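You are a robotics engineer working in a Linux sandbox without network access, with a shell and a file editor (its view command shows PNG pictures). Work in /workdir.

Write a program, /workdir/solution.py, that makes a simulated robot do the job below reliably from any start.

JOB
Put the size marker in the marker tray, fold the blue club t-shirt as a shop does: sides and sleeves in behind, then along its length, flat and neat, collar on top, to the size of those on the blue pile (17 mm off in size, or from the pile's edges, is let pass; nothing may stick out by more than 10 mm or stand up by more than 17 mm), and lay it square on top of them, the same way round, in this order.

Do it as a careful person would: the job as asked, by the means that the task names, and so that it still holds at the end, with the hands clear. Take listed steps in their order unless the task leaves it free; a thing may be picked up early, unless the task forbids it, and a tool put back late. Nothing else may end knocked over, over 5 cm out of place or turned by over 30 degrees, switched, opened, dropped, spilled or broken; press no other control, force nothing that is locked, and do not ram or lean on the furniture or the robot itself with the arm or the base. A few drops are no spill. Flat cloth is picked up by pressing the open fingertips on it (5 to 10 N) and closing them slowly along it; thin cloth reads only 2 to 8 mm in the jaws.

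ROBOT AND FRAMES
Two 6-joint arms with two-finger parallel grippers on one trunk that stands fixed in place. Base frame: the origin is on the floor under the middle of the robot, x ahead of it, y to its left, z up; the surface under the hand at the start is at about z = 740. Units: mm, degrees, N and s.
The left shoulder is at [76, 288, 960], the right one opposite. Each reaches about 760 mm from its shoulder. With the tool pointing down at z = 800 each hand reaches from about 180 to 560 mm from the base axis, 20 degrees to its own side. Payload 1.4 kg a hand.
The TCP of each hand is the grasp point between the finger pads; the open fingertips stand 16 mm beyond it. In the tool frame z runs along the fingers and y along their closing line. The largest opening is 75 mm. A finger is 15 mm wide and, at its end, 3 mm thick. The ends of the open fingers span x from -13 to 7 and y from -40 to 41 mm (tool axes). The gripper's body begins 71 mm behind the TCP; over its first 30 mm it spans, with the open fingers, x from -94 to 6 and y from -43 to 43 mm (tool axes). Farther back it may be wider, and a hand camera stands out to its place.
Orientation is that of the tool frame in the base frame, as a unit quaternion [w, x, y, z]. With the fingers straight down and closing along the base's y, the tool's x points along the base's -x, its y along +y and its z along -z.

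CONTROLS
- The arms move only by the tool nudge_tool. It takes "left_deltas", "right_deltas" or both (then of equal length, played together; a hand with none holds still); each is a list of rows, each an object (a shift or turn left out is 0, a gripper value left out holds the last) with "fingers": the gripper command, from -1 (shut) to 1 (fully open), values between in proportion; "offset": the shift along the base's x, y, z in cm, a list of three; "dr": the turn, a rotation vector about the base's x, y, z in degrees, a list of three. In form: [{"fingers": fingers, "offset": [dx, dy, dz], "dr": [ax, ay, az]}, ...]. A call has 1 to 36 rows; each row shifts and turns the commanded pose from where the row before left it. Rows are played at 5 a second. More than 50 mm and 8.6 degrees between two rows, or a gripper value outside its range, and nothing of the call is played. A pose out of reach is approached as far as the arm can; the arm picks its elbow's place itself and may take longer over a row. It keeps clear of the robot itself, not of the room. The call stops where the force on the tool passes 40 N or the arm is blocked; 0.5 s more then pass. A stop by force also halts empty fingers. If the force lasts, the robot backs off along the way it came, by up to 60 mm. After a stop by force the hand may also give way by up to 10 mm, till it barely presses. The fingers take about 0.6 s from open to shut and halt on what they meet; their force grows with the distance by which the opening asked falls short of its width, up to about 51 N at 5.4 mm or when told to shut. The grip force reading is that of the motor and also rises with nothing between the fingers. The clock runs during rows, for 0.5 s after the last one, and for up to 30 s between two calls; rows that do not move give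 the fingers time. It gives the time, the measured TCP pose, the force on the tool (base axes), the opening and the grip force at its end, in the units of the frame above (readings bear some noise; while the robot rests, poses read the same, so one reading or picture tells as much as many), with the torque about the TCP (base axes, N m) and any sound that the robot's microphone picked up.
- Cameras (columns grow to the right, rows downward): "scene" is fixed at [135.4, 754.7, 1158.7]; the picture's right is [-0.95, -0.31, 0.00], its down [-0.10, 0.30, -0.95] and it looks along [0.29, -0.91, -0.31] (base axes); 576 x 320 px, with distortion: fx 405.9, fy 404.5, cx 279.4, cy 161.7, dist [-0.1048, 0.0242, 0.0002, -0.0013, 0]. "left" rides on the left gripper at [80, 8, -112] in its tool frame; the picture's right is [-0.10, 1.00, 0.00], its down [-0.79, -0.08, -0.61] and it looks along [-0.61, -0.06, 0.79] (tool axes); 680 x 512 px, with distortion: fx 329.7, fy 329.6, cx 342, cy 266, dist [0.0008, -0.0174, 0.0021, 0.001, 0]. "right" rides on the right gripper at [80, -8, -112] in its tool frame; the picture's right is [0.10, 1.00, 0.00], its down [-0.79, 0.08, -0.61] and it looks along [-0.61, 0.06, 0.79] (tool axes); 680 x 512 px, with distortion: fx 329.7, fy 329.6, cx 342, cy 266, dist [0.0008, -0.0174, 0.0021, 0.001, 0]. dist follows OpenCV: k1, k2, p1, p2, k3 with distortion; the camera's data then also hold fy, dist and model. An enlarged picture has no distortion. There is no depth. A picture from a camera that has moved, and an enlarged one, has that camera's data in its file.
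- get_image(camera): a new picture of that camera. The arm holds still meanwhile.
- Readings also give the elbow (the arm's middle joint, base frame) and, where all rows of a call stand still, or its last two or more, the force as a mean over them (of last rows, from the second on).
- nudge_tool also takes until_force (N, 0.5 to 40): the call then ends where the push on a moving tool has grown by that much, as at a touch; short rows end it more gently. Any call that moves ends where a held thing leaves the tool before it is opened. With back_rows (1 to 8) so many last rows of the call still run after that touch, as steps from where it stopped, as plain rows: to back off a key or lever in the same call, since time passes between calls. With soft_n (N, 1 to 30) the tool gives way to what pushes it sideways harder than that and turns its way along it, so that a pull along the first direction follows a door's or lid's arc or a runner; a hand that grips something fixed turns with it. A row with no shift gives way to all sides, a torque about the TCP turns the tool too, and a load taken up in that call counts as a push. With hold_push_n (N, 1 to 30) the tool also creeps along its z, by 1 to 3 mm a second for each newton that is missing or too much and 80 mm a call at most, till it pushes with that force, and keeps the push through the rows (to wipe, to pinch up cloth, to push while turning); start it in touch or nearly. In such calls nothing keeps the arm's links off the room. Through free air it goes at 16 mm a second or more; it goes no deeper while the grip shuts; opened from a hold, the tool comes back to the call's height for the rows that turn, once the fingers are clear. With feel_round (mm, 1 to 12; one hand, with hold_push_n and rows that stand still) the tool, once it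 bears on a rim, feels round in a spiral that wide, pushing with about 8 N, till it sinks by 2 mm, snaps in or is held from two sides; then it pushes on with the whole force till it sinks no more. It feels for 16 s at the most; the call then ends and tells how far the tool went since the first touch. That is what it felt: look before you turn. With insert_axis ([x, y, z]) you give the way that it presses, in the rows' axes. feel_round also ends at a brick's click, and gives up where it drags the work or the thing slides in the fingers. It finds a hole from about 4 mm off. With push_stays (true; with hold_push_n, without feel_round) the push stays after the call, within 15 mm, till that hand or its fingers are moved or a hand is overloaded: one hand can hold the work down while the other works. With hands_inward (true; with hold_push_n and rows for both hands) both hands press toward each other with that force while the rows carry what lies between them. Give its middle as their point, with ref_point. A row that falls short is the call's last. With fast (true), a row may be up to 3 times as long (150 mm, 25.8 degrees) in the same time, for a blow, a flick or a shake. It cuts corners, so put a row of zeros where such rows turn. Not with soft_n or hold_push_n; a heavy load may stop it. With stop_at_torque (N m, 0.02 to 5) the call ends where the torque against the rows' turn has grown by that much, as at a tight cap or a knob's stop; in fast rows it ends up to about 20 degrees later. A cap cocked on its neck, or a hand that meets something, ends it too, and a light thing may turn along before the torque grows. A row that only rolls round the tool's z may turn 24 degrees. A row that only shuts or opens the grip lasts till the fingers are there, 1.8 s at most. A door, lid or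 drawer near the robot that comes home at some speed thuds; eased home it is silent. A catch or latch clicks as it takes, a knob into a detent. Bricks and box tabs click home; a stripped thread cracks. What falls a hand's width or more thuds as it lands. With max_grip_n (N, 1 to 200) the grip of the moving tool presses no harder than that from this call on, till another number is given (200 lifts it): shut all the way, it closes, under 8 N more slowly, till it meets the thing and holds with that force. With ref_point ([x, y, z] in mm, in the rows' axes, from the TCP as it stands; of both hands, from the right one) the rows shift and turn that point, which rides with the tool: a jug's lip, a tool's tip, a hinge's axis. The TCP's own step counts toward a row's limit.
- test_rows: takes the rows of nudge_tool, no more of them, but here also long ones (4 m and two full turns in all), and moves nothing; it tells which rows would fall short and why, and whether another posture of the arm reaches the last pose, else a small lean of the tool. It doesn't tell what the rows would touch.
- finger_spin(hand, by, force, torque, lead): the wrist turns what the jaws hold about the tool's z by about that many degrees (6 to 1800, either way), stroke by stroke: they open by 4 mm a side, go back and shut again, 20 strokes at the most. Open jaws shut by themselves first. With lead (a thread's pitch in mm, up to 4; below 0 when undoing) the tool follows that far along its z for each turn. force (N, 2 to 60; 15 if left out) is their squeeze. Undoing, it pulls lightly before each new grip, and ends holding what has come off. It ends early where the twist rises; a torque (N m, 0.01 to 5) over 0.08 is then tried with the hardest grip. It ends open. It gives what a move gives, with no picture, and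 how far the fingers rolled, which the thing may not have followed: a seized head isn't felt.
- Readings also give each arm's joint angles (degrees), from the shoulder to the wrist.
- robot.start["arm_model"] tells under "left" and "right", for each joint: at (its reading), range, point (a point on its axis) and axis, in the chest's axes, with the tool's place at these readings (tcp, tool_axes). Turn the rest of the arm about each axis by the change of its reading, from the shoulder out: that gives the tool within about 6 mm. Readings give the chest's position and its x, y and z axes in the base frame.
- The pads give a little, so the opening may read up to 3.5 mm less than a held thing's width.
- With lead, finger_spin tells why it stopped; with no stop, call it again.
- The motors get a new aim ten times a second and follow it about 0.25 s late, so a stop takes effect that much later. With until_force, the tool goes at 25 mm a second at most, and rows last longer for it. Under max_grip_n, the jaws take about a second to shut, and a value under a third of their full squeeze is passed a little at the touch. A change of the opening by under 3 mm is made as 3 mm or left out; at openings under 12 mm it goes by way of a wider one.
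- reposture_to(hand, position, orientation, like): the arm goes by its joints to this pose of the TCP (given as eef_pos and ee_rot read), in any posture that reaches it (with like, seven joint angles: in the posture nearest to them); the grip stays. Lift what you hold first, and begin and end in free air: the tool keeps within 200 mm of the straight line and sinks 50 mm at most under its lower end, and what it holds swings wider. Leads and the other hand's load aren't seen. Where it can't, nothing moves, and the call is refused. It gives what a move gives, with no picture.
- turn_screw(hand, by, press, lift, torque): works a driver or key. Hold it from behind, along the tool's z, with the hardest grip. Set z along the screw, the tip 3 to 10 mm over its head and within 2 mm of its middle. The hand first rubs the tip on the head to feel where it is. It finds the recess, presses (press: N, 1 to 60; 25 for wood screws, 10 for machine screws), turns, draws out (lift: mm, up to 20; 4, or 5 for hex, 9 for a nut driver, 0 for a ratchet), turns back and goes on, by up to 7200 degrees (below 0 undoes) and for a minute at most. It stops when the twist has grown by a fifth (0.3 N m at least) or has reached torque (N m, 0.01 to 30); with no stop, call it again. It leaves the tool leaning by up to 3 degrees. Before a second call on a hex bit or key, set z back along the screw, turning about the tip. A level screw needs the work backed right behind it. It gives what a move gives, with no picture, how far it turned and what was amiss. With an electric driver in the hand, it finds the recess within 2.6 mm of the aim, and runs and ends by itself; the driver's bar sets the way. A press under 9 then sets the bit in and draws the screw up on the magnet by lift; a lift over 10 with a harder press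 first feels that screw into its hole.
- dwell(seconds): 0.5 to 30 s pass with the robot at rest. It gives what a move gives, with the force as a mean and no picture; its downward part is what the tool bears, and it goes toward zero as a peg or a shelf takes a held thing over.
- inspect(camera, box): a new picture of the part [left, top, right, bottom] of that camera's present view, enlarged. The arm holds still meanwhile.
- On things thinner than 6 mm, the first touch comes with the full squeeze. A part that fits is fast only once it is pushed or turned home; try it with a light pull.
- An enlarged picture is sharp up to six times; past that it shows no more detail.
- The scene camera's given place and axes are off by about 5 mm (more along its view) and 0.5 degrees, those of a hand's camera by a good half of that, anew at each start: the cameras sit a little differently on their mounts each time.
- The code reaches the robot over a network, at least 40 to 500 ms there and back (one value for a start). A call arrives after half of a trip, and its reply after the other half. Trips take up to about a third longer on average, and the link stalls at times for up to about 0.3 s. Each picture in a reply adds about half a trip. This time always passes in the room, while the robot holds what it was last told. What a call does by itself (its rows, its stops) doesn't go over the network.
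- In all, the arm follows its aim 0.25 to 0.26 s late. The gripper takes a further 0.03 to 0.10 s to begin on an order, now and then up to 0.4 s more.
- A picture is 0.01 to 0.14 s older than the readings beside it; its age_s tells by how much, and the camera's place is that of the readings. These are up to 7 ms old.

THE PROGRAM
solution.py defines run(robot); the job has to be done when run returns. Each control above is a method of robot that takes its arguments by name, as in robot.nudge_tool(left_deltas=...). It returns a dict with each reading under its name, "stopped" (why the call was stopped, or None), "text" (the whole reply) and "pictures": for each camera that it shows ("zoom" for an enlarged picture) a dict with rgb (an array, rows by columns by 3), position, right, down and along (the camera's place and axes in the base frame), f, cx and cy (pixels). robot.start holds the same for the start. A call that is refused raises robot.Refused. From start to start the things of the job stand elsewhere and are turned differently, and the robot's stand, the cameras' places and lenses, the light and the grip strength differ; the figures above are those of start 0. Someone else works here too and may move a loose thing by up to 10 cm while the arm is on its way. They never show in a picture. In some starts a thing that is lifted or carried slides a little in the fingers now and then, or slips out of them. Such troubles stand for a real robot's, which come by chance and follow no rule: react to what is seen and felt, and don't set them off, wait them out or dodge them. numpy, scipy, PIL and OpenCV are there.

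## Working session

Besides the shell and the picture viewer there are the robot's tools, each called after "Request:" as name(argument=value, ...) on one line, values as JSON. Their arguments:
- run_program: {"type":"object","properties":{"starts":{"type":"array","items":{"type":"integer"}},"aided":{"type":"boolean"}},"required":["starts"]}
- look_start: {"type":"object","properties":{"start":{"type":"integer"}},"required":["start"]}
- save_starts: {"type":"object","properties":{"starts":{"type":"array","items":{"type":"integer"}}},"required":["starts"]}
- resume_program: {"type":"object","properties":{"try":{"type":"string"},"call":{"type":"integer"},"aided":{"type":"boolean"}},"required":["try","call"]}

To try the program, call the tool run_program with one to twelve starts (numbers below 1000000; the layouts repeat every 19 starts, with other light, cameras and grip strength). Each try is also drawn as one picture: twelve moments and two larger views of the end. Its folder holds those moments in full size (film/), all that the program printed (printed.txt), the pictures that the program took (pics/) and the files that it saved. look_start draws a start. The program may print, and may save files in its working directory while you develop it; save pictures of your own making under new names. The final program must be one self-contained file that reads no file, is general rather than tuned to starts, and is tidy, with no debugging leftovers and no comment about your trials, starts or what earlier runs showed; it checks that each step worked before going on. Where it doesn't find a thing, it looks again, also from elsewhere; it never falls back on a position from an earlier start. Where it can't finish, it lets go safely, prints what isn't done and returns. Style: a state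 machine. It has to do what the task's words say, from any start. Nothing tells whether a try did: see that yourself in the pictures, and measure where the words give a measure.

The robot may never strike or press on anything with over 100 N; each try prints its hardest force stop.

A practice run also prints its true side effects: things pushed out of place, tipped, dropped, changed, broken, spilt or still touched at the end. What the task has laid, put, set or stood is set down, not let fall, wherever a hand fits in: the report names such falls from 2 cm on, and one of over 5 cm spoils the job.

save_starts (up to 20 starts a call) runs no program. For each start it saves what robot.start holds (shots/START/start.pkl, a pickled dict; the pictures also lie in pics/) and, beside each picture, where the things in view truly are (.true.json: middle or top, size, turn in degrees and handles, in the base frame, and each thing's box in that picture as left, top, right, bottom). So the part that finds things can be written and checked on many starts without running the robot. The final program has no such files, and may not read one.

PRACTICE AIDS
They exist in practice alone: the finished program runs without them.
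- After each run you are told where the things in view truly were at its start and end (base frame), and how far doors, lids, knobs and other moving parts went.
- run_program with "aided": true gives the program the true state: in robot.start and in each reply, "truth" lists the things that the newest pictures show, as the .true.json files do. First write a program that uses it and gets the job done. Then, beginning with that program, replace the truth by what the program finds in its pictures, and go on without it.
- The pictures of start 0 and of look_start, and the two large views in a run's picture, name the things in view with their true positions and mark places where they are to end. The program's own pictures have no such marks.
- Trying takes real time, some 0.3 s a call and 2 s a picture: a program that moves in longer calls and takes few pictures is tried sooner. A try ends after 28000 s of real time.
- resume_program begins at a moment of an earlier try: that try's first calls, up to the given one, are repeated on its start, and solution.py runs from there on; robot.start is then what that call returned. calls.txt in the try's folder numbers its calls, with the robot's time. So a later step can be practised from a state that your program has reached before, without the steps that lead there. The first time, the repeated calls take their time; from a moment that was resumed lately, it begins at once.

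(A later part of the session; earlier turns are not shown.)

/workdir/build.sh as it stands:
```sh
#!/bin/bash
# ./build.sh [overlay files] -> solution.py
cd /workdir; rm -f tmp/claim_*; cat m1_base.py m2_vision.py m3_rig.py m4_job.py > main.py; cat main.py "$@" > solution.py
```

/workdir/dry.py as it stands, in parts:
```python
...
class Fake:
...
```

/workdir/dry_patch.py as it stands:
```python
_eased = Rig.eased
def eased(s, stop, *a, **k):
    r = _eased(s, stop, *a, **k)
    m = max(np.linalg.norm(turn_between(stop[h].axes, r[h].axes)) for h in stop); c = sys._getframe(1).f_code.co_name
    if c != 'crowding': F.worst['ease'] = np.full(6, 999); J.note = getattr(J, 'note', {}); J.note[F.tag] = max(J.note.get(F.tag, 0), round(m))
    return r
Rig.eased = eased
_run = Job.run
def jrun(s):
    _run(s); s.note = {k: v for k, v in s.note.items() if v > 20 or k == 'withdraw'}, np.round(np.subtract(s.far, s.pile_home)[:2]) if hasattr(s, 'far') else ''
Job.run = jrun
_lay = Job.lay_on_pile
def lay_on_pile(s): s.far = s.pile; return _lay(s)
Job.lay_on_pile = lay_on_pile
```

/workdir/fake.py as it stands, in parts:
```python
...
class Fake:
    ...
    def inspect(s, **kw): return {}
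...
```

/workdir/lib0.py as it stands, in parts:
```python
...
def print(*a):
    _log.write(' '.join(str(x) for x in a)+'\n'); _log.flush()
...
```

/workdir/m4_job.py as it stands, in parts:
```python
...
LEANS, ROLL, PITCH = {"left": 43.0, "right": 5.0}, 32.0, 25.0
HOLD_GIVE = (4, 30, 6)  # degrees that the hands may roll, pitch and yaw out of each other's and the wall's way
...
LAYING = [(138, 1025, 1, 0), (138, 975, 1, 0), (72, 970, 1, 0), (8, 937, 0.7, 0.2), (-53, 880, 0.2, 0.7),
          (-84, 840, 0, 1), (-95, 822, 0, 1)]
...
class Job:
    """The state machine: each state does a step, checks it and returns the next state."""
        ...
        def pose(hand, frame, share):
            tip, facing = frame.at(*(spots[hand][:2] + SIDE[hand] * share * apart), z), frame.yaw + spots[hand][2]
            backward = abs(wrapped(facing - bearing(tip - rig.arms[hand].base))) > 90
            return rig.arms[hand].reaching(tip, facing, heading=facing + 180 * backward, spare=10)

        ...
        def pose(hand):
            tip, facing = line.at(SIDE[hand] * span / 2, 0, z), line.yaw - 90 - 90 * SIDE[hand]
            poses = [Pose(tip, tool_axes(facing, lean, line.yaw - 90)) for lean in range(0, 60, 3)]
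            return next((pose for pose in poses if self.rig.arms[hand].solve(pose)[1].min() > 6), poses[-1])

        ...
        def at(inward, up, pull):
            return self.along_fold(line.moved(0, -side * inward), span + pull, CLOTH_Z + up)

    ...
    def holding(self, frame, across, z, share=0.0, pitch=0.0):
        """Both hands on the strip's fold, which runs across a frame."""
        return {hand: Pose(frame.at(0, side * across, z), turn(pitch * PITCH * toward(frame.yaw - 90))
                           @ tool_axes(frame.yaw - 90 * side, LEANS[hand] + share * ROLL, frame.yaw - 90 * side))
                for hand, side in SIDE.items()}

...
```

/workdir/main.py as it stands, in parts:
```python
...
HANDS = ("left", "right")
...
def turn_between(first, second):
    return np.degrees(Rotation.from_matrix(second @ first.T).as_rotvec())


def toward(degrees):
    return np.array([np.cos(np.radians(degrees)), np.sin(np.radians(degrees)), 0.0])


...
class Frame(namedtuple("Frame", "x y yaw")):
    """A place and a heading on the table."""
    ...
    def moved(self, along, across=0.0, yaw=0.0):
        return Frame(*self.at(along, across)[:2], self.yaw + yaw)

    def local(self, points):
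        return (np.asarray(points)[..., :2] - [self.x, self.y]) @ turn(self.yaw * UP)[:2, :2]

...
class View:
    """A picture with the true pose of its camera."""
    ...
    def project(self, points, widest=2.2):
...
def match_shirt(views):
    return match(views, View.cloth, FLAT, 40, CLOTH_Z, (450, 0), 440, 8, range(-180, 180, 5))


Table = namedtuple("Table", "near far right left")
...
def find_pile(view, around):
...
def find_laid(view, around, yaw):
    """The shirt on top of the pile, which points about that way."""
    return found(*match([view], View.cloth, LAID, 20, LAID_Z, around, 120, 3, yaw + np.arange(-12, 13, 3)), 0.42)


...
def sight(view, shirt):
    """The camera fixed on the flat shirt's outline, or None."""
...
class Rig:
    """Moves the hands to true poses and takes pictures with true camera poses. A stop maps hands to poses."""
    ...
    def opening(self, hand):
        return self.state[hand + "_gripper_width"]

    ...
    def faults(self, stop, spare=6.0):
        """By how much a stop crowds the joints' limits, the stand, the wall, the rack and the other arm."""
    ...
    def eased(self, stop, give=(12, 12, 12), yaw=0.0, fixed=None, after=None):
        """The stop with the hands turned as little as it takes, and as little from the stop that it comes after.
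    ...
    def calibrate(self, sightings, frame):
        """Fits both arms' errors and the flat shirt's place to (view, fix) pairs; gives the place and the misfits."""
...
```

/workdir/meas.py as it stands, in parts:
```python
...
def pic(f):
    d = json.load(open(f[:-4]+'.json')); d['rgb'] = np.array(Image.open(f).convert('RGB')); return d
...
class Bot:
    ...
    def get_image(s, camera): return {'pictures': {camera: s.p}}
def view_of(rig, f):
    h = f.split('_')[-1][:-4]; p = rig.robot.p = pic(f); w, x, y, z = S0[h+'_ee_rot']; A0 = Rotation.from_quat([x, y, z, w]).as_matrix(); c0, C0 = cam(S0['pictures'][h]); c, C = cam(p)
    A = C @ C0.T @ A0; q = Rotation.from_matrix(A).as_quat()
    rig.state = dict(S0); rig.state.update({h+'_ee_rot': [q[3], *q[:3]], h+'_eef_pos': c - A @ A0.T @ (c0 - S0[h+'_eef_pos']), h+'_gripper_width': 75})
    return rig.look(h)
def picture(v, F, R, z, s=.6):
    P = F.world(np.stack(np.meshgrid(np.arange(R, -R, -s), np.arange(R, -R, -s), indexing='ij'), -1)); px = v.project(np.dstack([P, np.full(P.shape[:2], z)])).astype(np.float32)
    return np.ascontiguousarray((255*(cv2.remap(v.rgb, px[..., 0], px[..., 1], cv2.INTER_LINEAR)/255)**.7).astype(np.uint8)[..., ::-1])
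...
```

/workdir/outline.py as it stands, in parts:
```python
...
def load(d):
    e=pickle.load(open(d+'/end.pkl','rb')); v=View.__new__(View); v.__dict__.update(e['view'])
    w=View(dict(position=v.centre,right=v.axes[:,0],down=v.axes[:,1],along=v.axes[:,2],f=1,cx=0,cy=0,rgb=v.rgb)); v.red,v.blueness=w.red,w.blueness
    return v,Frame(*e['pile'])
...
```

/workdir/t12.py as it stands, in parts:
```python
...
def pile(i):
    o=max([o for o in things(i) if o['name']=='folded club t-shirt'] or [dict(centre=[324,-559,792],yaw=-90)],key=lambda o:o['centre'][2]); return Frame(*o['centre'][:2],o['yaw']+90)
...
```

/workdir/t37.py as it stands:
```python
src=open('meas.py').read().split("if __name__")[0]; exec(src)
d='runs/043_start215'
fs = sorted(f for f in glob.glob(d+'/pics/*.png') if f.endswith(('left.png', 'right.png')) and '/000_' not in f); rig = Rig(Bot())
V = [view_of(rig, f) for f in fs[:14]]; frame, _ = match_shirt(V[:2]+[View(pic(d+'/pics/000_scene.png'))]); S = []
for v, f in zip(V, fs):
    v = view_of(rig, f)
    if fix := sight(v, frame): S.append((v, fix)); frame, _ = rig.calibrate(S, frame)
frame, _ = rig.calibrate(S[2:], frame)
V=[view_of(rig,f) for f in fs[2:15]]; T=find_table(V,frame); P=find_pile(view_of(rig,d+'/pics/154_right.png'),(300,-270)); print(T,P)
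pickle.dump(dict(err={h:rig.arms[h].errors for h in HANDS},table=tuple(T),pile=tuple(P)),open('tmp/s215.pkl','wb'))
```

View /workdir/tmp/a.png

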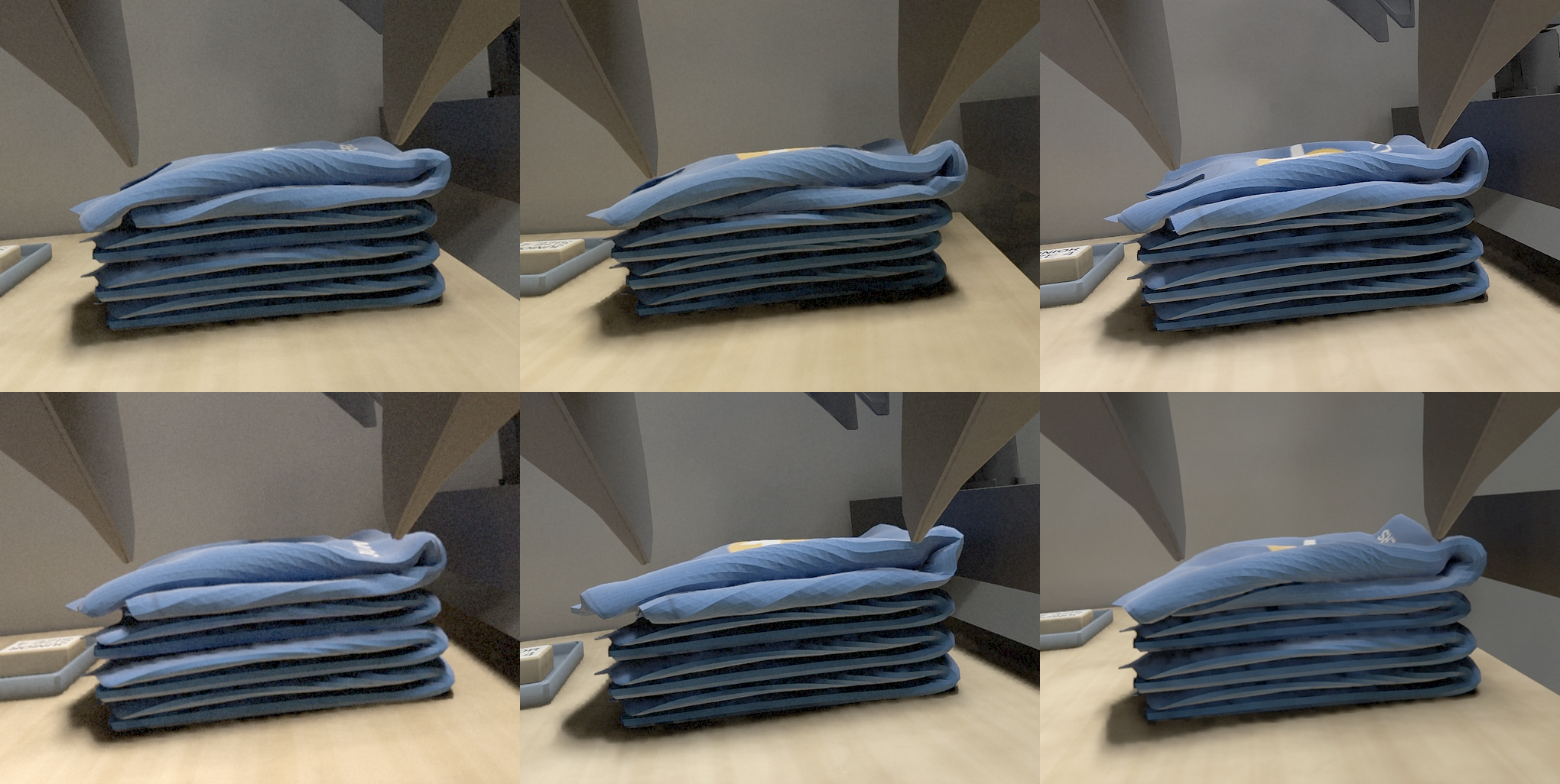

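Request:
run_program(starts=[238,239,240,241,242,243,244,245,246,247,248,249])

```text
start 238: the program ran to its end; ended at 354 s after 167 calls; force stops 0; side effects: none; picture: runs/054_start238/film.png
truly, at the start (base frame, mm): size marker middle [303.0, -291.0, 812.0], turned -96.0 degrees; tray top [555.0, -325.0, 744.0], turned -90.0 degrees; blue club t-shirt middle [466.0, 71.0, 742.0], its own corners (two of the hem, then the upper outer ends) [[220.0, 215.0, 742.0], [252.0, -116.0, 742.0], [604.0, -169.0, 743.0], [556.0, 334.0, 743.0]], the middle of its top edge [668.0, 91.0, 742.0], 100% lying open; folded club t-shirt middle [348.0, -297.0, 792.0], turned -96.0 degrees; folded club t-shirt middle [354.0, -296.0, 771.0], turned -95.0 degrees; folded club t-shirt middle [347.0, -304.0, 750.0], turned -98.0 degrees; marker tray middle [555.0, -325.0, 748.0], turned -90.0 degrees
truly, at the end (base frame, mm): size marker middle [560.0, -327.0, 754.0], turned 0.0 degrees; tray top [555.0, -325.0, 744.0], turned -90.0 degrees; blue club t-shirt middle [323.0, -303.0, 817.0], its own corners (two of the hem, then the upper outer ends) [[406.0, -296.0, 820.0], [389.0, -320.0, 814.0], [387.0, -262.0, 825.0], [389.0, -308.0, 810.0]], the middle of its top edge [442.0, -321.0, 804.0], 29% lying open; folded club t-shirt middle [338.0, -304.0, 792.0], turned -98.0 degrees; folded club t-shirt middle [344.0, -308.0, 771.0], turned -96.0 degrees; folded club t-shirt middle [338.0, -309.0, 750.0], turned -98.0 degrees; marker tray middle [555.0, -325.0, 748.0], turned -90.0 degrees
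move_marker: the size marker is no longer where it was
Done.

start 239: the program ran to its end; ended at 342 s after 165 calls; force stops 0; side effects: none; picture: runs/054_start239/film.png
truly, at the start (base frame, mm): size marker middle [300.0, -309.0, 812.0], turned -80.0 degrees; tray top [555.0, -325.0, 744.0], turned -90.0 degrees; blue club t-shirt middle [479.0, 115.0, 742.0], its own corners (two of the hem, then the upper outer ends) [[204.0, 192.0, 742.0], [319.0, -121.0, 742.0], [673.0, -83.0, 743.0], [500.0, 391.0, 743.0]], the middle of its top edge [669.0, 185.0, 742.0], 100% lying open; folded club t-shirt middle [345.0, -302.0, 792.0], turned -80.0 degrees; folded club t-shirt middle [351.0, -291.0, 771.0], turned -79.0 degrees; folded club t-shirt middle [347.0, -298.0, 750.0], turned -82.0 degrees; marker tray middle [555.0, -325.0, 748.0], turned -90.0 degrees
truly, at the end (base frame, mm): size marker middle [559.0, -324.0, 754.0], turned 3.0 degrees; tray top [555.0, -325.0, 744.0], turned -90.0 degrees; blue club t-shirt middle [325.0, -316.0, 816.0], its own corners (two of the hem, then the upper outer ends) [[418.0, -276.0, 817.0], [428.0, -359.0, 811.0], [355.0, -246.0, 822.0], [386.0, -310.0, 807.0]], the middle of its top edge [437.0, -314.0, 804.0], 27% lying open; folded club t-shirt middle [344.0, -312.0, 792.0], turned -81.0 degrees; folded club t-shirt middle [350.0, -302.0, 771.0], turned -80.0 degrees; folded club t-shirt middle [346.0, -304.0, 750.0], turned -82.0 degrees; marker tray middle [555.0, -325.0, 748.0], turned -90.0 degrees
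Done.

start 240: the program ran to its end; ended at 373 s after 156 calls; force stops 0; side effects: none; picture: runs/054_start240/film.png
truly, at the start (base frame, mm): size marker middle [303.0, -279.0, 812.0], turned -105.0 degrees; tray top [555.0, -325.0, 744.0], turned -90.0 degrees; blue club t-shirt middle [525.0, 110.0, 742.0], its own corners (two of the hem, then the upper outer ends) [[274.0, 245.0, 742.0], [317.0, -85.0, 742.0], [672.0, -125.0, 743.0], [605.0, 375.0, 743.0]], the middle of its top edge [726.0, 136.0, 742.0], 100% lying open; folded club t-shirt middle [346.0, -291.0, 792.0], turned -105.0 degrees; folded club t-shirt middle [352.0, -293.0, 771.0], turned -104.0 degrees; folded club t-shirt middle [344.0, -295.0, 750.0], turned -106.0 degrees; marker tray middle [555.0, -325.0, 748.0], turned -90.0 degrees
truly, at the end (base frame, mm): size marker middle [557.0, -327.0, 754.0], turned 180.0 degrees; tray top [555.0, -325.0, 744.0], turned -90.0 degrees; blue club t-shirt middle [320.0, -292.0, 815.0], its own corners (two of the hem, then the upper outer ends) [[415.0, -275.0, 818.0], [405.0, -363.0, 810.0], [374.0, -250.0, 818.0], [384.0, -291.0, 808.0]], the middle of its top edge [428.0, -333.0, 804.0], 28% lying open; folded club t-shirt middle [332.0, -302.0, 792.0], turned -107.0 degrees; folded club t-shirt middle [338.0, -304.0, 771.0], turned -105.0 degrees; folded club t-shirt middle [332.0, -302.0, 750.0], turned -107.0 degrees; marker tray middle [555.0, -325.0, 748.0], turned -90.0 degrees
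Done.

start 241: the program ran to its end; ended at 328 s after 157 calls; force stops 0; side effects: none; picture: runs/054_start241/film.png
truly, at the start (base frame, mm): size marker middle [251.0, -256.0, 812.0], turned -90.0 degrees; tray top [505.0, -325.0, 744.0], turned -90.0 degrees; blue club t-shirt middle [451.0, 65.0, 742.0], its own corners (two of the hem, then the upper outer ends) [[208.0, 215.0, 742.0], [232.0, -117.0, 742.0], [583.0, -178.0, 743.0], [548.0, 325.0, 743.0]], the middle of its top edge [653.0, 80.0, 742.0], 100% lying open; folded club t-shirt middle [296.0, -257.0, 792.0], turned -90.0 degrees; folded club t-shirt middle [304.0, -251.0, 771.0], turned -89.0 degrees; folded club t-shirt middle [296.0, -260.0, 750.0], turned -91.0 degrees; marker tray middle [505.0, -325.0, 748.0], turned -90.0 degrees
truly, at the end (base frame, mm): size marker middle [512.0, -326.0, 754.0], turned -180.0 degrees; tray top [505.0, -325.0, 744.0], turned -90.0 degrees; blue club t-shirt middle [286.0, -258.0, 816.0], its own corners (two of the hem, then the upper outer ends) [[377.0, -214.0, 806.0], [367.0, -316.0, 808.0], [329.0, -197.0, 821.0], [350.0, -240.0, 808.0]], the middle of its top edge [408.0, -265.0, 804.0], 29% lying open; folded club t-shirt middle [300.0, -258.0, 792.0], turned -90.0 degrees; folded club t-shirt middle [306.0, -251.0, 771.0], turned -89.0 degrees; folded club t-shirt middle [298.0, -260.0, 750.0], turned -91.0 degrees; marker tray middle [505.0, -325.0, 748.0], turned -90.0 degrees
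Done.

start 242: the program ran to its end; ended at 382 s after 172 calls; force stops 0; side effects: none; picture: runs/054_start242/film.png
truly, at the start (base frame, mm): size marker middle [348.0, -388.0, 812.0], turned -96.0 degrees; tray top [605.0, -375.0, 744.0], turned -90.0 degrees; blue club t-shirt middle [530.0, 53.0, 742.0], its own corners (two of the hem, then the upper outer ends) [[273.0, 177.0, 742.0], [331.0, -151.0, 742.0], [686.0, -176.0, 743.0], [600.0, 321.0, 743.0]], the middle of its top edge [730.0, 88.0, 742.0], 100% lying open; folded club t-shirt middle [393.0, -393.0, 792.0], turned -96.0 degrees; folded club t-shirt middle [399.0, -393.0, 771.0], turned -95.0 degrees; folded club t-shirt middle [393.0, -400.0, 750.0], turned -97.0 degrees; marker tray middle [605.0, -375.0, 748.0], turned -90.0 degrees
truly, at the end (base frame, mm): size marker middle [605.0, -376.0, 754.0], turned -1.0 degrees; tray top [605.0, -375.0, 744.0], turned -90.0 degrees; blue club t-shirt middle [351.0, -402.0, 816.0], its own corners (two of the hem, then the upper outer ends) [[449.0, -378.0, 808.0], [439.0, -423.0, 817.0], [400.0, -351.0, 821.0], [418.0, -395.0, 810.0]], the middle of its top edge [462.0, -441.0, 804.0], 27% lying open; folded club t-shirt middle [372.0, -399.0, 792.0], turned -97.0 degrees; folded club t-shirt middle [377.0, -404.0, 771.0], turned -96.0 degrees; folded club t-shirt middle [372.0, -403.0, 750.0], turned -96.0 degrees
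Done.

start 243: the program ran to its end; ended at 365 s after 172 calls; force stops 0; side effects: none; picture: runs/054_start243/film.png
truly, at the start (base frame, mm): size marker middle [282.0, -316.0, 812.0], turned -88.0 degrees; tray top [555.0, -325.0, 744.0], turned -90.0 degrees; blue club t-shirt middle [506.0, 99.0, 742.0], its own corners (two of the hem, then the upper outer ends) [[246.0, 216.0, 742.0], [313.0, -110.0, 742.0], [669.0, -125.0, 743.0], [568.0, 369.0, 743.0]], the middle of its top edge [705.0, 140.0, 742.0], 100% lying open; folded club t-shirt middle [327.0, -315.0, 792.0], turned -88.0 degrees; folded club t-shirt middle [335.0, -307.0, 771.0], turned -86.0 degrees; folded club t-shirt middle [329.0, -316.0, 750.0], turned -89.0 degrees; marker tray middle [555.0, -325.0, 748.0], turned -90.0 degrees
truly, at the end (base frame, mm): size marker middle [558.0, -328.0, 754.0], turned 1.0 degrees; tray top [555.0, -325.0, 744.0], turned -90.0 degrees; blue club t-shirt middle [308.0, -323.0, 817.0], its own corners (two of the hem, then the upper outer ends) [[396.0, -283.0, 813.0], [402.0, -357.0, 814.0], [349.0, -285.0, 821.0], [345.0, -292.0, 825.0]], the middle of its top edge [425.0, -331.0, 804.0], 26% lying open; folded club t-shirt middle [321.0, -321.0, 792.0], turned -87.0 degrees; folded club t-shirt middle [329.0, -318.0, 771.0], turned -87.0 degrees; folded club t-shirt middle [325.0, -321.0, 750.0], turned -89.0 degrees; marker tray middle [555.0, -325.0, 748.0], turned -90.0 degrees
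move_marker: the size marker is no longer where it was
Done.

start 244: the program ran to its end; ended at 331 s after 159 calls; force stops 0; side effects: none; picture: runs/054_start244/film.png
truly, at the start (base frame, mm): size marker middle [274.0, -232.0, 812.0], turned -90.0 degrees; tray top [555.0, -275.0, 744.0], turned -90.0 degrees; blue club t-shirt middle [478.0, 165.0, 742.0], its own corners (two of the hem, then the upper outer ends) [[245.0, 329.0, 742.0], [248.0, -4.0, 742.0], [595.0, -86.0, 743.0], [590.0, 418.0, 743.0]], the middle of its top edge [681.0, 167.0, 742.0], 100% lying open; folded club t-shirt middle [319.0, -234.0, 792.0], turned -90.0 degrees; folded club t-shirt middle [327.0, -228.0, 771.0], turned -89.0 degrees; folded club t-shirt middle [319.0, -237.0, 750.0], turned -92.0 degrees; marker tray middle [555.0, -275.0, 748.0], turned -90.0 degrees
truly, at the end (base frame, mm): size marker middle [557.0, -275.0, 754.0], turned 180.0 degrees; tray top [555.0, -275.0, 744.0], turned -90.0 degrees; blue club t-shirt middle [302.0, -242.0, 816.0], its own corners (two of the hem, then the upper outer ends) [[396.0, -194.0, 817.0], [401.0, -297.0, 812.0], [345.0, -179.0, 826.0], [366.0, -224.0, 810.0]], the middle of its top edge [417.0, -260.0, 804.0], 28% lying open; folded club t-shirt middle [314.0, -245.0, 792.0], turned -92.0 degrees; folded club t-shirt middle [320.0, -241.0, 771.0], turned -91.0 degrees; folded club t-shirt middle [314.0, -243.0, 750.0], turned -92.0 degrees; marker tray middle [555.0, -275.0, 748.0], turned -90.0 degrees
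Done.

start 245: the program ran to its end; ended at 308 s after 141 calls; force stops 0; side effects: none; picture: runs/054_start245/film.png
truly, at the start (base frame, mm): size marker middle [289.0, -290.0, 812.0], turned -82.0 degrees; tray top [555.0, -325.0, 744.0], turned -90.0 degrees; blue club t-shirt middle [470.0, 109.0, 742.0], its own corners (two of the hem, then the upper outer ends) [[211.0, 228.0, 742.0], [274.0, -98.0, 742.0], [631.0, -117.0, 743.0], [534.0, 378.0, 743.0]], the middle of its top edge [669.0, 148.0, 742.0], 100% lying open; folded club t-shirt middle [334.0, -285.0, 792.0], turned -82.0 degrees; folded club t-shirt middle [340.0, -274.0, 771.0], turned -81.0 degrees; folded club t-shirt middle [336.0, -282.0, 750.0], turned -84.0 degrees; marker tray middle [555.0, -325.0, 748.0], turned -90.0 degrees
truly, at the end (base frame, mm): size marker middle [555.0, -325.0, 754.0], turned 1.0 degrees; tray top [555.0, -325.0, 744.0], turned -90.0 degrees; blue club t-shirt middle [316.0, -285.0, 816.0], its own corners (two of the hem, then the upper outer ends) [[397.0, -223.0, 810.0], [403.0, -302.0, 810.0], [347.0, -227.0, 821.0], [369.0, -265.0, 807.0]], the middle of its top edge [436.0, -278.0, 804.0], 28% lying open; folded club t-shirt middle [334.0, -285.0, 792.0], turned -82.0 degrees; folded club t-shirt middle [340.0, -274.0, 771.0], turned -81.0 degrees; folded club t-shirt middle [336.0, -282.0, 750.0], turned -84.0 degrees; marker tray middle [555.0, -325.0, 748.0], turned -90.0 degrees
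Done.

start 246: the program ran to its end; ended at 292 s after 146 calls; force stops 0; side effects: none; picture: runs/054_start246/film.png
truly, at the start (base frame, mm): size marker middle [301.0, -294.0, 812.0], turned -78.0 degrees; tray top [555.0, -325.0, 744.0], turned -90.0 degrees; blue club t-shirt middle [471.0, 100.0, 742.0], its own corners (two of the hem, then the upper outer ends) [[226.0, 246.0, 742.0], [255.0, -86.0, 742.0], [608.0, -141.0, 743.0], [563.0, 362.0, 743.0]], the middle of its top edge [673.0, 118.0, 742.0], 100% lying open; folded club t-shirt middle [346.0, -286.0, 792.0], turned -78.0 degrees; folded club t-shirt middle [351.0, -275.0, 771.0], turned -77.0 degrees; folded club t-shirt middle [348.0, -282.0, 750.0], turned -80.0 degrees; marker tray middle [555.0, -325.0, 748.0], turned -90.0 degrees
truly, at the end (base frame, mm): size marker middle [554.0, -325.0, 754.0], turned -1.0 degrees; tray top [555.0, -325.0, 744.0], turned -90.0 degrees; blue club t-shirt middle [338.0, -290.0, 816.0], its own corners (two of the hem, then the upper outer ends) [[419.0, -228.0, 811.0], [420.0, -309.0, 809.0], [395.0, -228.0, 823.0], [397.0, -273.0, 808.0]], the middle of its top edge [458.0, -283.0, 804.0], 29% lying open; folded club t-shirt middle [347.0, -286.0, 792.0], turned -78.0 degrees; folded club t-shirt middle [352.0, -275.0, 771.0], turned -77.0 degrees; folded club t-shirt middle [348.0, -282.0, 750.0], turned -80.0 degrees; marker tray middle [555.0, -325.0, 748.0], turned -90.0 degrees
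Done.

start 247: the program ran to its end; ended at 381 s after 163 calls; force stops 0; side effects: none; picture: runs/054_start247/film.png
truly, at the start (base frame, mm): size marker middle [284.0, -279.0, 812.0], turned -88.0 degrees; tray top [555.0, -275.0, 744.0], turned -90.0 degrees; blue club t-shirt middle [505.0, 131.0, 742.0], its own corners (two of the hem, then the upper outer ends) [[273.0, 297.0, 742.0], [274.0, -36.0, 742.0], [621.0, -121.0, 743.0], [619.0, 384.0, 743.0]], the middle of its top edge [708.0, 132.0, 742.0], 100% lying open; folded club t-shirt middle [330.0, -278.0, 792.0], turned -88.0 degrees; folded club t-shirt middle [337.0, -271.0, 771.0], turned -87.0 degrees; folded club t-shirt middle [331.0, -279.0, 750.0], turned -90.0 degrees; marker tray middle [555.0, -275.0, 748.0], turned -90.0 degrees
truly, at the end (base frame, mm): size marker middle [559.0, -275.0, 754.0], turned 1.0 degrees; tray top [555.0, -275.0, 744.0], turned -90.0 degrees; blue club t-shirt middle [311.0, -290.0, 818.0], its own corners (two of the hem, then the upper outer ends) [[399.0, -262.0, 822.0], [396.0, -313.0, 811.0], [357.0, -233.0, 820.0], [362.0, -284.0, 808.0]], the middle of its top edge [429.0, -290.0, 804.0], 27% lying open; folded club t-shirt middle [324.0, -289.0, 792.0], turned -89.0 degrees; folded club t-shirt middle [332.0, -285.0, 771.0], turned -88.0 degrees; folded club t-shirt middle [327.0, -285.0, 750.0], turned -89.0 degrees; marker tray middle [555.0, -275.0, 748.0], turned -90.0 degrees
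Done.

start 248: the program ran to its end; ended at 379 s after 165 calls; force stops 0; side effects: none; picture: runs/054_start248/film.png
truly, at the start (base frame, mm): size marker middle [302.0, -280.0, 812.0], turned -77.0 degrees; tray top [555.0, -275.0, 744.0], turned -90.0 degrees; blue club t-shirt middle [430.0, 162.0, 742.0], its own corners (two of the hem, then the upper outer ends) [[184.0, 307.0, 742.0], [215.0, -25.0, 742.0], [568.0, -78.0, 743.0], [521.0, 424.0, 743.0]], the middle of its top edge [632.0, 181.0, 742.0], 100% lying open; folded club t-shirt middle [347.0, -270.0, 792.0], turned -76.0 degrees; folded club t-shirt middle [352.0, -261.0, 771.0], turned -75.0 degrees; folded club t-shirt middle [348.0, -266.0, 750.0], turned -78.0 degrees; marker tray middle [555.0, -275.0, 748.0], turned -90.0 degrees
truly, at the end (base frame, mm): size marker middle [559.0, -276.0, 754.0], turned 1.0 degrees; tray top [555.0, -275.0, 744.0], turned -90.0 degrees; blue club t-shirt middle [332.0, -283.0, 817.0], its own corners (two of the hem, then the upper outer ends) [[420.0, -229.0, 813.0], [408.0, -268.0, 816.0], [362.0, -214.0, 829.0], [396.0, -253.0, 810.0]], the middle of its top edge [447.0, -284.0, 804.0], 27% lying open; folded club t-shirt middle [348.0, -278.0, 792.0], turned -76.0 degrees; folded club t-shirt middle [353.0, -270.0, 771.0], turned -75.0 degrees; folded club t-shirt middle [349.0, -270.0, 750.0], turned -77.0 degrees; marker tray middle [555.0, -275.0, 748.0], turned -90.0 degrees
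Done.

start 249: the program ran to its end; ended at 390 s after 162 calls; force stops 0; side effects: none; picture: runs/054_start249/film.png
truly, at the start (base frame, mm): size marker middle [253.0, -257.0, 812.0], turned -92.0 degrees; tray top [505.0, -275.0, 744.0], turned -90.0 degrees; blue club t-shirt middle [412.0, 132.0, 742.0], its own corners (two of the hem, then the upper outer ends) [[180.0, 298.0, 742.0], [181.0, -35.0, 742.0], [528.0, -120.0, 743.0], [526.0, 385.0, 743.0]], the middle of its top edge [615.0, 133.0, 742.0], 100% lying open; folded club t-shirt middle [299.0, -260.0, 792.0], turned -92.0 degrees; folded club t-shirt middle [304.0, -256.0, 771.0], turned -91.0 degrees; folded club t-shirt middle [298.0, -264.0, 750.0], turned -94.0 degrees; marker tray middle [505.0, -275.0, 748.0], turned -90.0 degrees
truly, at the end (base frame, mm): size marker middle [508.0, -277.0, 754.0], turned 179.0 degrees; tray top [505.0, -275.0, 744.0], turned -90.0 degrees; blue club t-shirt middle [288.0, -267.0, 816.0], its own corners (two of the hem, then the upper outer ends) [[390.0, -229.0, 807.0], [370.0, -327.0, 811.0], [329.0, -211.0, 815.0], [340.0, -277.0, 807.0]], the middle of its top edge [406.0, -274.0, 804.0], 27% lying open; folded club t-shirt middle [303.0, -265.0, 792.0], turned -93.0 degrees; folded club t-shirt middle [308.0, -268.0, 771.0], turned -93.0 degrees; folded club t-shirt middle [302.0, -269.0, 750.0], turned -94.0 degrees; marker tray middle [505.0, -275.0, 748.0], turned -90.0 degrees
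Done.
```

```bash
cd /workdir && python3 meas.py 054
```

```text
 238 L  87  89  91  92  89 R  91  92  94  97  99 W 178 181 185 189 188 far 117 | move_marker: the size marker is no longer where it was / Done.
 239 L  83  81  82  85  85 R  83  89  92  95   . W 166 170 174 180   . far 106 | Done.
 240 L  93  95  99 107 102 R  90  92  96  93  87 W 183 187 195 200 189 far 119 | Done.
 241 L  90  88  89  91  89 R  91  92  94  96   . W 181 180 183 187   . far 122 | Done.
 242 L  87  85  84  86  80 R  92  96 100 100 103 W 179 181 183 186 184 far 115 | Done.
 243 L  84  84  84  88  90 R  87  90  92  96  96 W 171 174 177 184 186 far 119 | move_marker: the size marker is no longer where it was / Done.
 244 L  90  87  91  93  88 R  87  88  92  95  96 W 177 175 183 189 184 far 121 | Done.
 245 L  90  86  86  87  84 R  87  89  91  91   . W 177 174 177 178   . far 115 | Done.
 246 L  85  86  88  91  92 R  83  92  96 102 106 W 168 178 185 194 198 far 123 | Done.
 247 L  88  86  88  88  87 R  85  87  90  89  90 W 173 172 178 177 177 far 118 | Done.
 248 L  89  83  83  86  83 R  84  87  93  99 103 W 174 170 176 185 187 far 113 | Done.
 249 L  87  86  89  91  88 R  94  98 102 100  83 W 181 183 191 192 171 far 113 | Done.
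```

View /workdir/tmp/a.png

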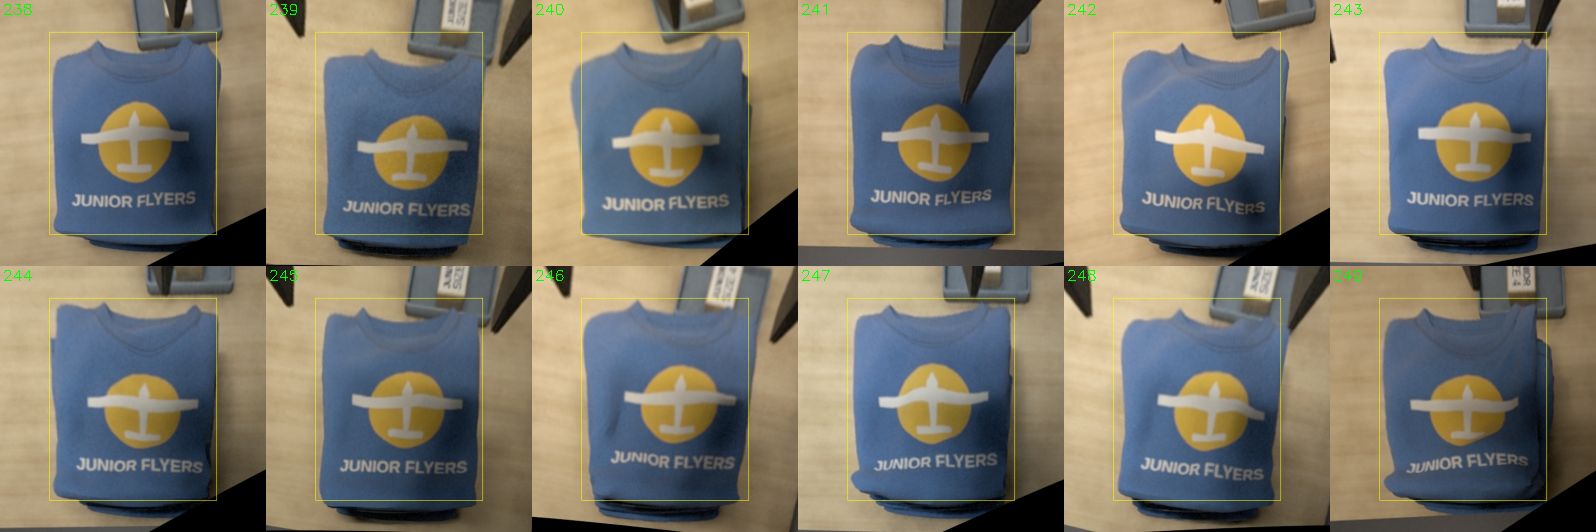

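```bash
cd /workdir && ls runs/054_start249/pics/*.png | tail -7 | xargs -n1 basename | tr '\n' ' '; tail -32 runs/054_start249/calls.txt | tr '\n' ';'; cat > t39.py <<'E'
# t39.py RUNDIR: strip before lifting, laid shirt (both looks)
import sys
src=open('meas.py').read().split("if __name__")[0]; exec(src)
d='runs/'+sys.argv[1]
fs = sorted(f for f in glob.glob(d+'/pics/*.png') if f.endswith(('left.png', 'right.png')) and '/000_' not in f); rig = Rig(Bot())
V = [view_of(rig, f) for f in fs[:14]]; frame, _ = match_shirt(V[:2]+[View(pic(d+'/pics/000_scene.png'))]); S = []
for v, f in zip(V, fs):
    v = view_of(rig, f)
    if fix := sight(v, frame): S.append((v, fix)); frame, _ = rig.calibrate(S, frame)
frame, _ = rig.calibrate(S[2:], frame)
last = max(i for i, f in enumerate(fs) if f.endswith('left.png') and pic(f)['position'][2] > 1000)
before=view_of(rig,fs[last-1]); F = next(p for k in (0, 100, 200) if (p := find_pile(before, before.centre + [k, 0, 0])))
T=[picture(view_of(rig,fs[last]),Frame(470,20,0),250,750,1.0)]
T+=[picture(view_of(rig,fs[last+2]),F,150,820,.6)]
if len(fs)>last+3: v=view_of(rig,fs[-1]); T+=[picture(v,find_laid(v,F,F.yaw),150,820,.6)]
cv2.imwrite('tmp/a.png',np.hstack([t[:500,:500] for t in T]))
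E
python3 t39.py 054_start249
```

```text
146_right.png 158_right.png 169_right.png 172_left.png 173_right.png 190_right.png 199_right.png 131 302.2 s nudge_tool;132 303.3 s nudge_tool;133 306.0 s nudge_tool;134 307.8 s dwell;135 308.2 s get_image;136 312.4 s nudge_tool;137 314.2 s dwell;138 314.6 s get_image;139 315.1 s get_image;140 319.5 s nudge_tool;141 320.8 s nudge_tool;142 322.3 s nudge_tool;143 331.8 s nudge_tool;144 336.1 s nudge_tool;145 340.0 s nudge_tool;146 345.0 s nudge_tool;147 347.8 s nudge_tool;148 353.9 s nudge_tool;149 356.5 s nudge_tool;150 361.2 s nudge_tool;151 365.2 s nudge_tool;152 367.1 s dwell;153 367.4 s get_image;154 371.4 s nudge_tool;155 373.0 s nudge_tool;156 374.5 s nudge_tool;157 378.6 s nudge_tool;158 381.4 s nudge_tool;159 385.9 s nudge_tool;160 387.7 s dwell;161 388.1 s get_image;162 390.2 s nudge_tool;
```

View /workdir/tmp/a.png

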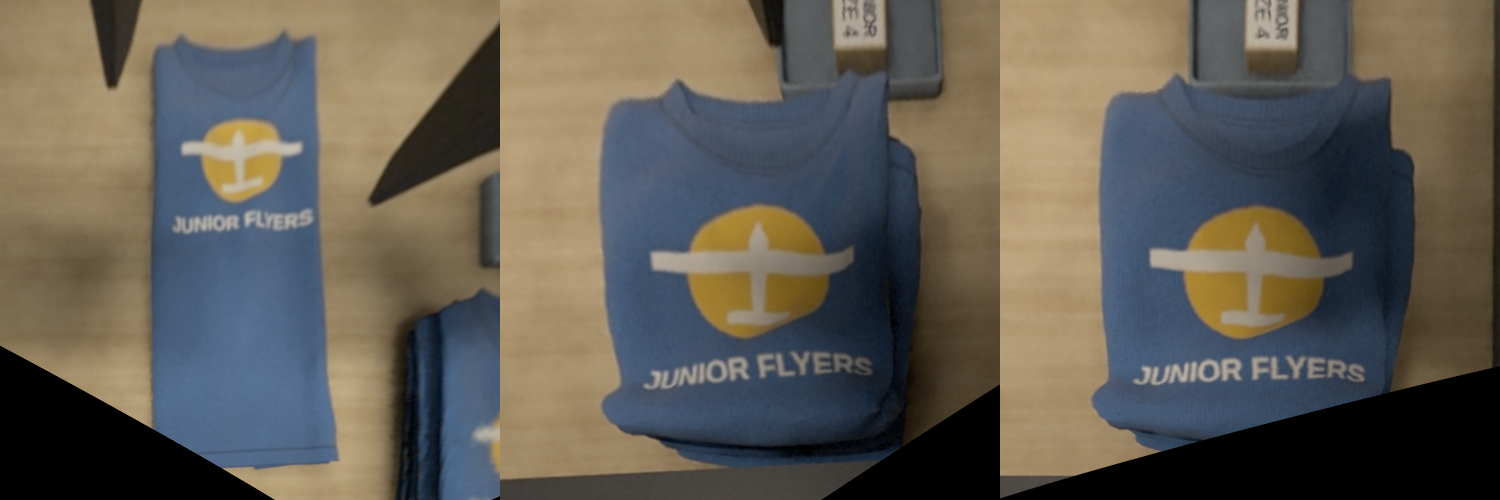

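```bash
cd /workdir; sed -e "s#runs/043_start215#runs/054_start249#; s#154_right#169_right#; s#s215#s249#; s#(300,-270)#(300,-220)#" t37.py > t40.py && python3 t40.py; cat > e31.py <<'E'

import pickle
def run(robot):
    S = pickle.load(open('/workdir/tmp/s249.pkl', 'rb')); J = Job(robot); rig = J.rig
    for h in HANDS: rig.arms[h].errors = S['err'][h]
    pile, rig.table = Frame(*S['pile']), Table(*S['table'])
    for h in HANDS: print(h, np.round(pile.local(rig.pose(h).tip)), round(rig.pose(h).tip[2]), rig.opening(h), np.round(turn_between(J.holding(pile, 60, 822, 0, 1)[h].axes, rig.pose(h).axes)))
    print(robot.start['stopped'], robot.start['text'][-200:])
    r = robot.get_image(camera='scene'); print([(o['top_z'], o['centre']) for o in r['truth'] if o['name'].startswith('blue')])
    u = View(r['pictures']['scene']).project(np.array([pile.at(-20, 0, 830)]))[0]
    T = [robot.inspect(camera='scene', box=[int(u[0]-70), int(u[1]-45), int(u[0]+70), int(u[1]+33)])['pictures']['zoom']['rgb']] + [robot.get_image(camera=h)['pictures'][h]['rgb'] for h in HANDS]
    cv2.imwrite('/workdir/tmp/a.png', (255*(np.hstack([cv2.resize(np.asarray(t), (int(400*t.shape[1]/t.shape[0]), 400)) for t in T])/255.)**.6).astype(np.uint8)[..., ::-1])
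E
./build.sh e31.py
```

```text
Table(near=np.float64(125.20618874686238), far=np.float64(819.2061887468624), right=np.float64(-456.96226949889103), left=np.float64(499.03773050110897)) Frame(x=np.float64(297.55309015882597), y=np.float64(-211.18825590922623), yaw=np.float64(-3.239067322275112))
```

Request:
resume_program(try="054_start249", call=148, aided=true)

```text
start 249: the program ran to its end; ended at 356 s after 4 calls; force stops 0; side effects: cs tee is still touched; picture: runs/055_start249/film.png
truly, at the start (base frame, mm): size marker middle [253.0, -257.0, 812.0], turned -92.0 degrees; tray top [505.0, -275.0, 744.0], turned -90.0 degrees; blue club t-shirt middle [412.0, 132.0, 742.0], its own corners (two of the hem, then the upper outer ends) [[180.0, 298.0, 742.0], [181.0, -35.0, 742.0], [528.0, -120.0, 743.0], [526.0, 385.0, 743.0]], the middle of its top edge [615.0, 133.0, 742.0], 100% lying open; folded club t-shirt middle [299.0, -260.0, 792.0], turned -92.0 degrees; folded club t-shirt middle [304.0, -256.0, 771.0], turned -91.0 degrees; folded club t-shirt middle [298.0, -264.0, 750.0], turned -94.0 degrees; marker tray middle [505.0, -275.0, 748.0], turned -90.0 degrees
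truly, at the end (base frame, mm): size marker middle [508.0, -277.0, 754.0], turned 179.0 degrees; tray top [505.0, -275.0, 744.0], turned -90.0 degrees; blue club t-shirt middle [287.0, -210.0, 816.0], its own corners (two of the hem, then the upper outer ends) [[389.0, -173.0, 807.0], [369.0, -271.0, 811.0], [328.0, -154.0, 815.0], [338.0, -220.0, 807.0]], the middle of its top edge [404.0, -218.0, 804.0], 26% lying open; folded club t-shirt middle [302.0, -210.0, 792.0], turned -94.0 degrees; folded club t-shirt middle [307.0, -213.0, 771.0], turned -93.0 degrees; folded club t-shirt middle [301.0, -222.0, 750.0], turned -95.0 degrees; marker tray middle [505.0, -275.0, 748.0], turned -90.0 degrees
left [-89.  63.] 825 26.2 [-1. 21. -1.]
right [-89. -63.] 822 26.6 [ 3. 30. -1.]
None  about the tool's z of: [50.0, -140.0]
right joints allow a turn about the tool's z of: [60.0, -40.0]
chest position: [-0.0, 0.0, 959.9]
chest axes: [[1.0, 0.0, 0.0], [0.0, 1.0, 0.0], [0.0, 0.0, 1.0]]
[(843.0, [287.0, -210.0, 816.0])]
```

View /workdir/tmp/a.png

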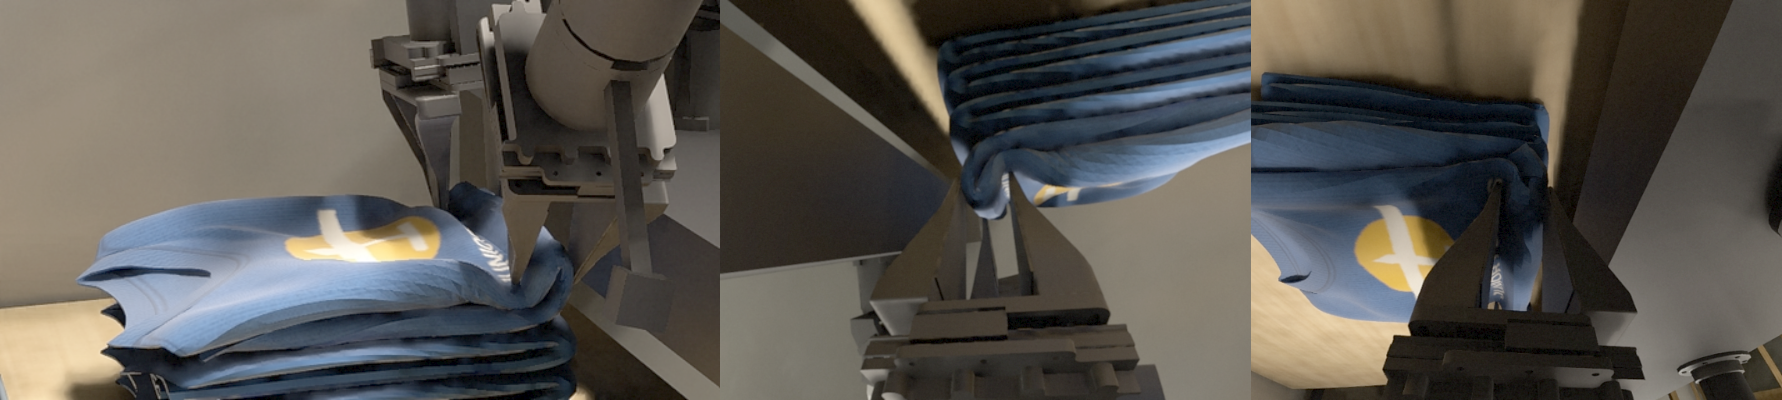

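```bash
cd /workdir && cat > t41.py <<'E'
src=open('dry.py').read().split("def tagged")[0]; exec(src)
Y={0:60,1:40,2:50,5:80,6:90,8:210,10:40,11:30,12:50,14:130,15:50,16:20}; X={2:8,5:8,6:11}
for i in range(19):
    F=Fake(i); J=Job(F); rig=J.rig; rig.table=F.table; out=[]
    for dx in (0,15,30,50):
        P=Frame(F.pile.x+X.get(i,0)+dx,F.pile.y+Y.get(i,0),F.pile.yaw); stop=None
        for along,*rest in LAYING[2:]:
            w=J.holding(P.moved(along),63,*rest); stop=rig.eased(w,HOLD_GIVE,P.yaw,after=stop or w)
        out.append([int(PITCH-turn_between(w[h].axes,stop[h].axes)@toward(P.yaw+90)) for h in HANDS])
        if dx==0: f=rig.faults(w); names=['gap']+[h[0]+n for h in HANDS for n in '1 2 3 4 5 6 stand wall rack'.split()]; why=[f'{n}:{x:.0f}' for n,x in zip(names,f) if x>.5]; p=np.round(P)
    print(i,p,out,*why)
E
python3 t41.py
```

```text
0 [ 330. -218.    2.] [[12, 19], [18, 21], [21, 21], [21, 21]] lstand:4 r2:6
1 [ 347. -230.   14.] [[1, 11], [15, 11], [21, 11], [21, 12]] lstand:8
2 [ 307. -210.   -2.] [[6, 7], [12, 17], [18, 21], [21, 21]] lstand:4 r2:11 rstand:4 rwall:14
3 [ 337. -256.   -2.] [[18, 19], [21, 21], [21, 21], [21, 21]] lstand:2 r2:8
4 [ 373. -299.    3.] [[21, 20], [21, 24], [21, 21], [21, 21]]
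5 [ 308. -217.    3.] [[2, 13], [9, 17], [14, 21], [21, 21]] lstand:9 r2:17 r3:2 rstand:3 rwall:5
6 [ 312. -199.   -7.] [[13, 8], [19, 18], [21, 21], [21, 21]] lstand:4 rstand:4 rwall:11
7 [ 340. -211.   -5.] [[21, 21], [21, 21], [21, 21], [21, 21]]
8 [ 324. -349.    0.] [[11, -5], [17, -2], [21, 1], [21, 6]] lstand:4 r6:20
9 [ 342. -259.    5.] [[14, 21], [21, 21], [21, 22], [21, 21]] lstand:3 r2:2
10 [ 348. -257.   -6.] [[21, 21], [21, 21], [21, 21], [21, 21]] r2:2
11 [ 345. -272.   10.] [[12, 13], [17, 15], [21, 18], [21, 19]] lstand:4 r6:4
12 [ 346. -241.  -15.] [[21, 21], [21, 21], [21, 21], [21, 21]]
13 [ 296. -257.    0.] [[-5, -4], [7, 13], [12, 17], [21, 21]] lstand:9 r2:29 r3:3 rstand:7
14 [ 393. -263.   -6.] [[21, 21], [21, 21], [21, 21], [21, 21]]
15 [ 327. -265.    2.] [[11, 18], [17, 21], [21, 21], [21, 21]] lstand:4 r2:11 r3:1
16 [ 319. -214.    0.] [[9, 16], [15, 20], [21, 21], [21, 21]] lstand:4 r2:9 rwall:5
17 [ 334. -285.    8.] [[7, 8], [14, 10], [21, 14], [21, 16]] lstand:6 r6:7
18 [ 346. -286.   12.] [[6, 0], [16, 1], [21, 3], [21, 5]] lstand:6 r6:14 rwall:1
```

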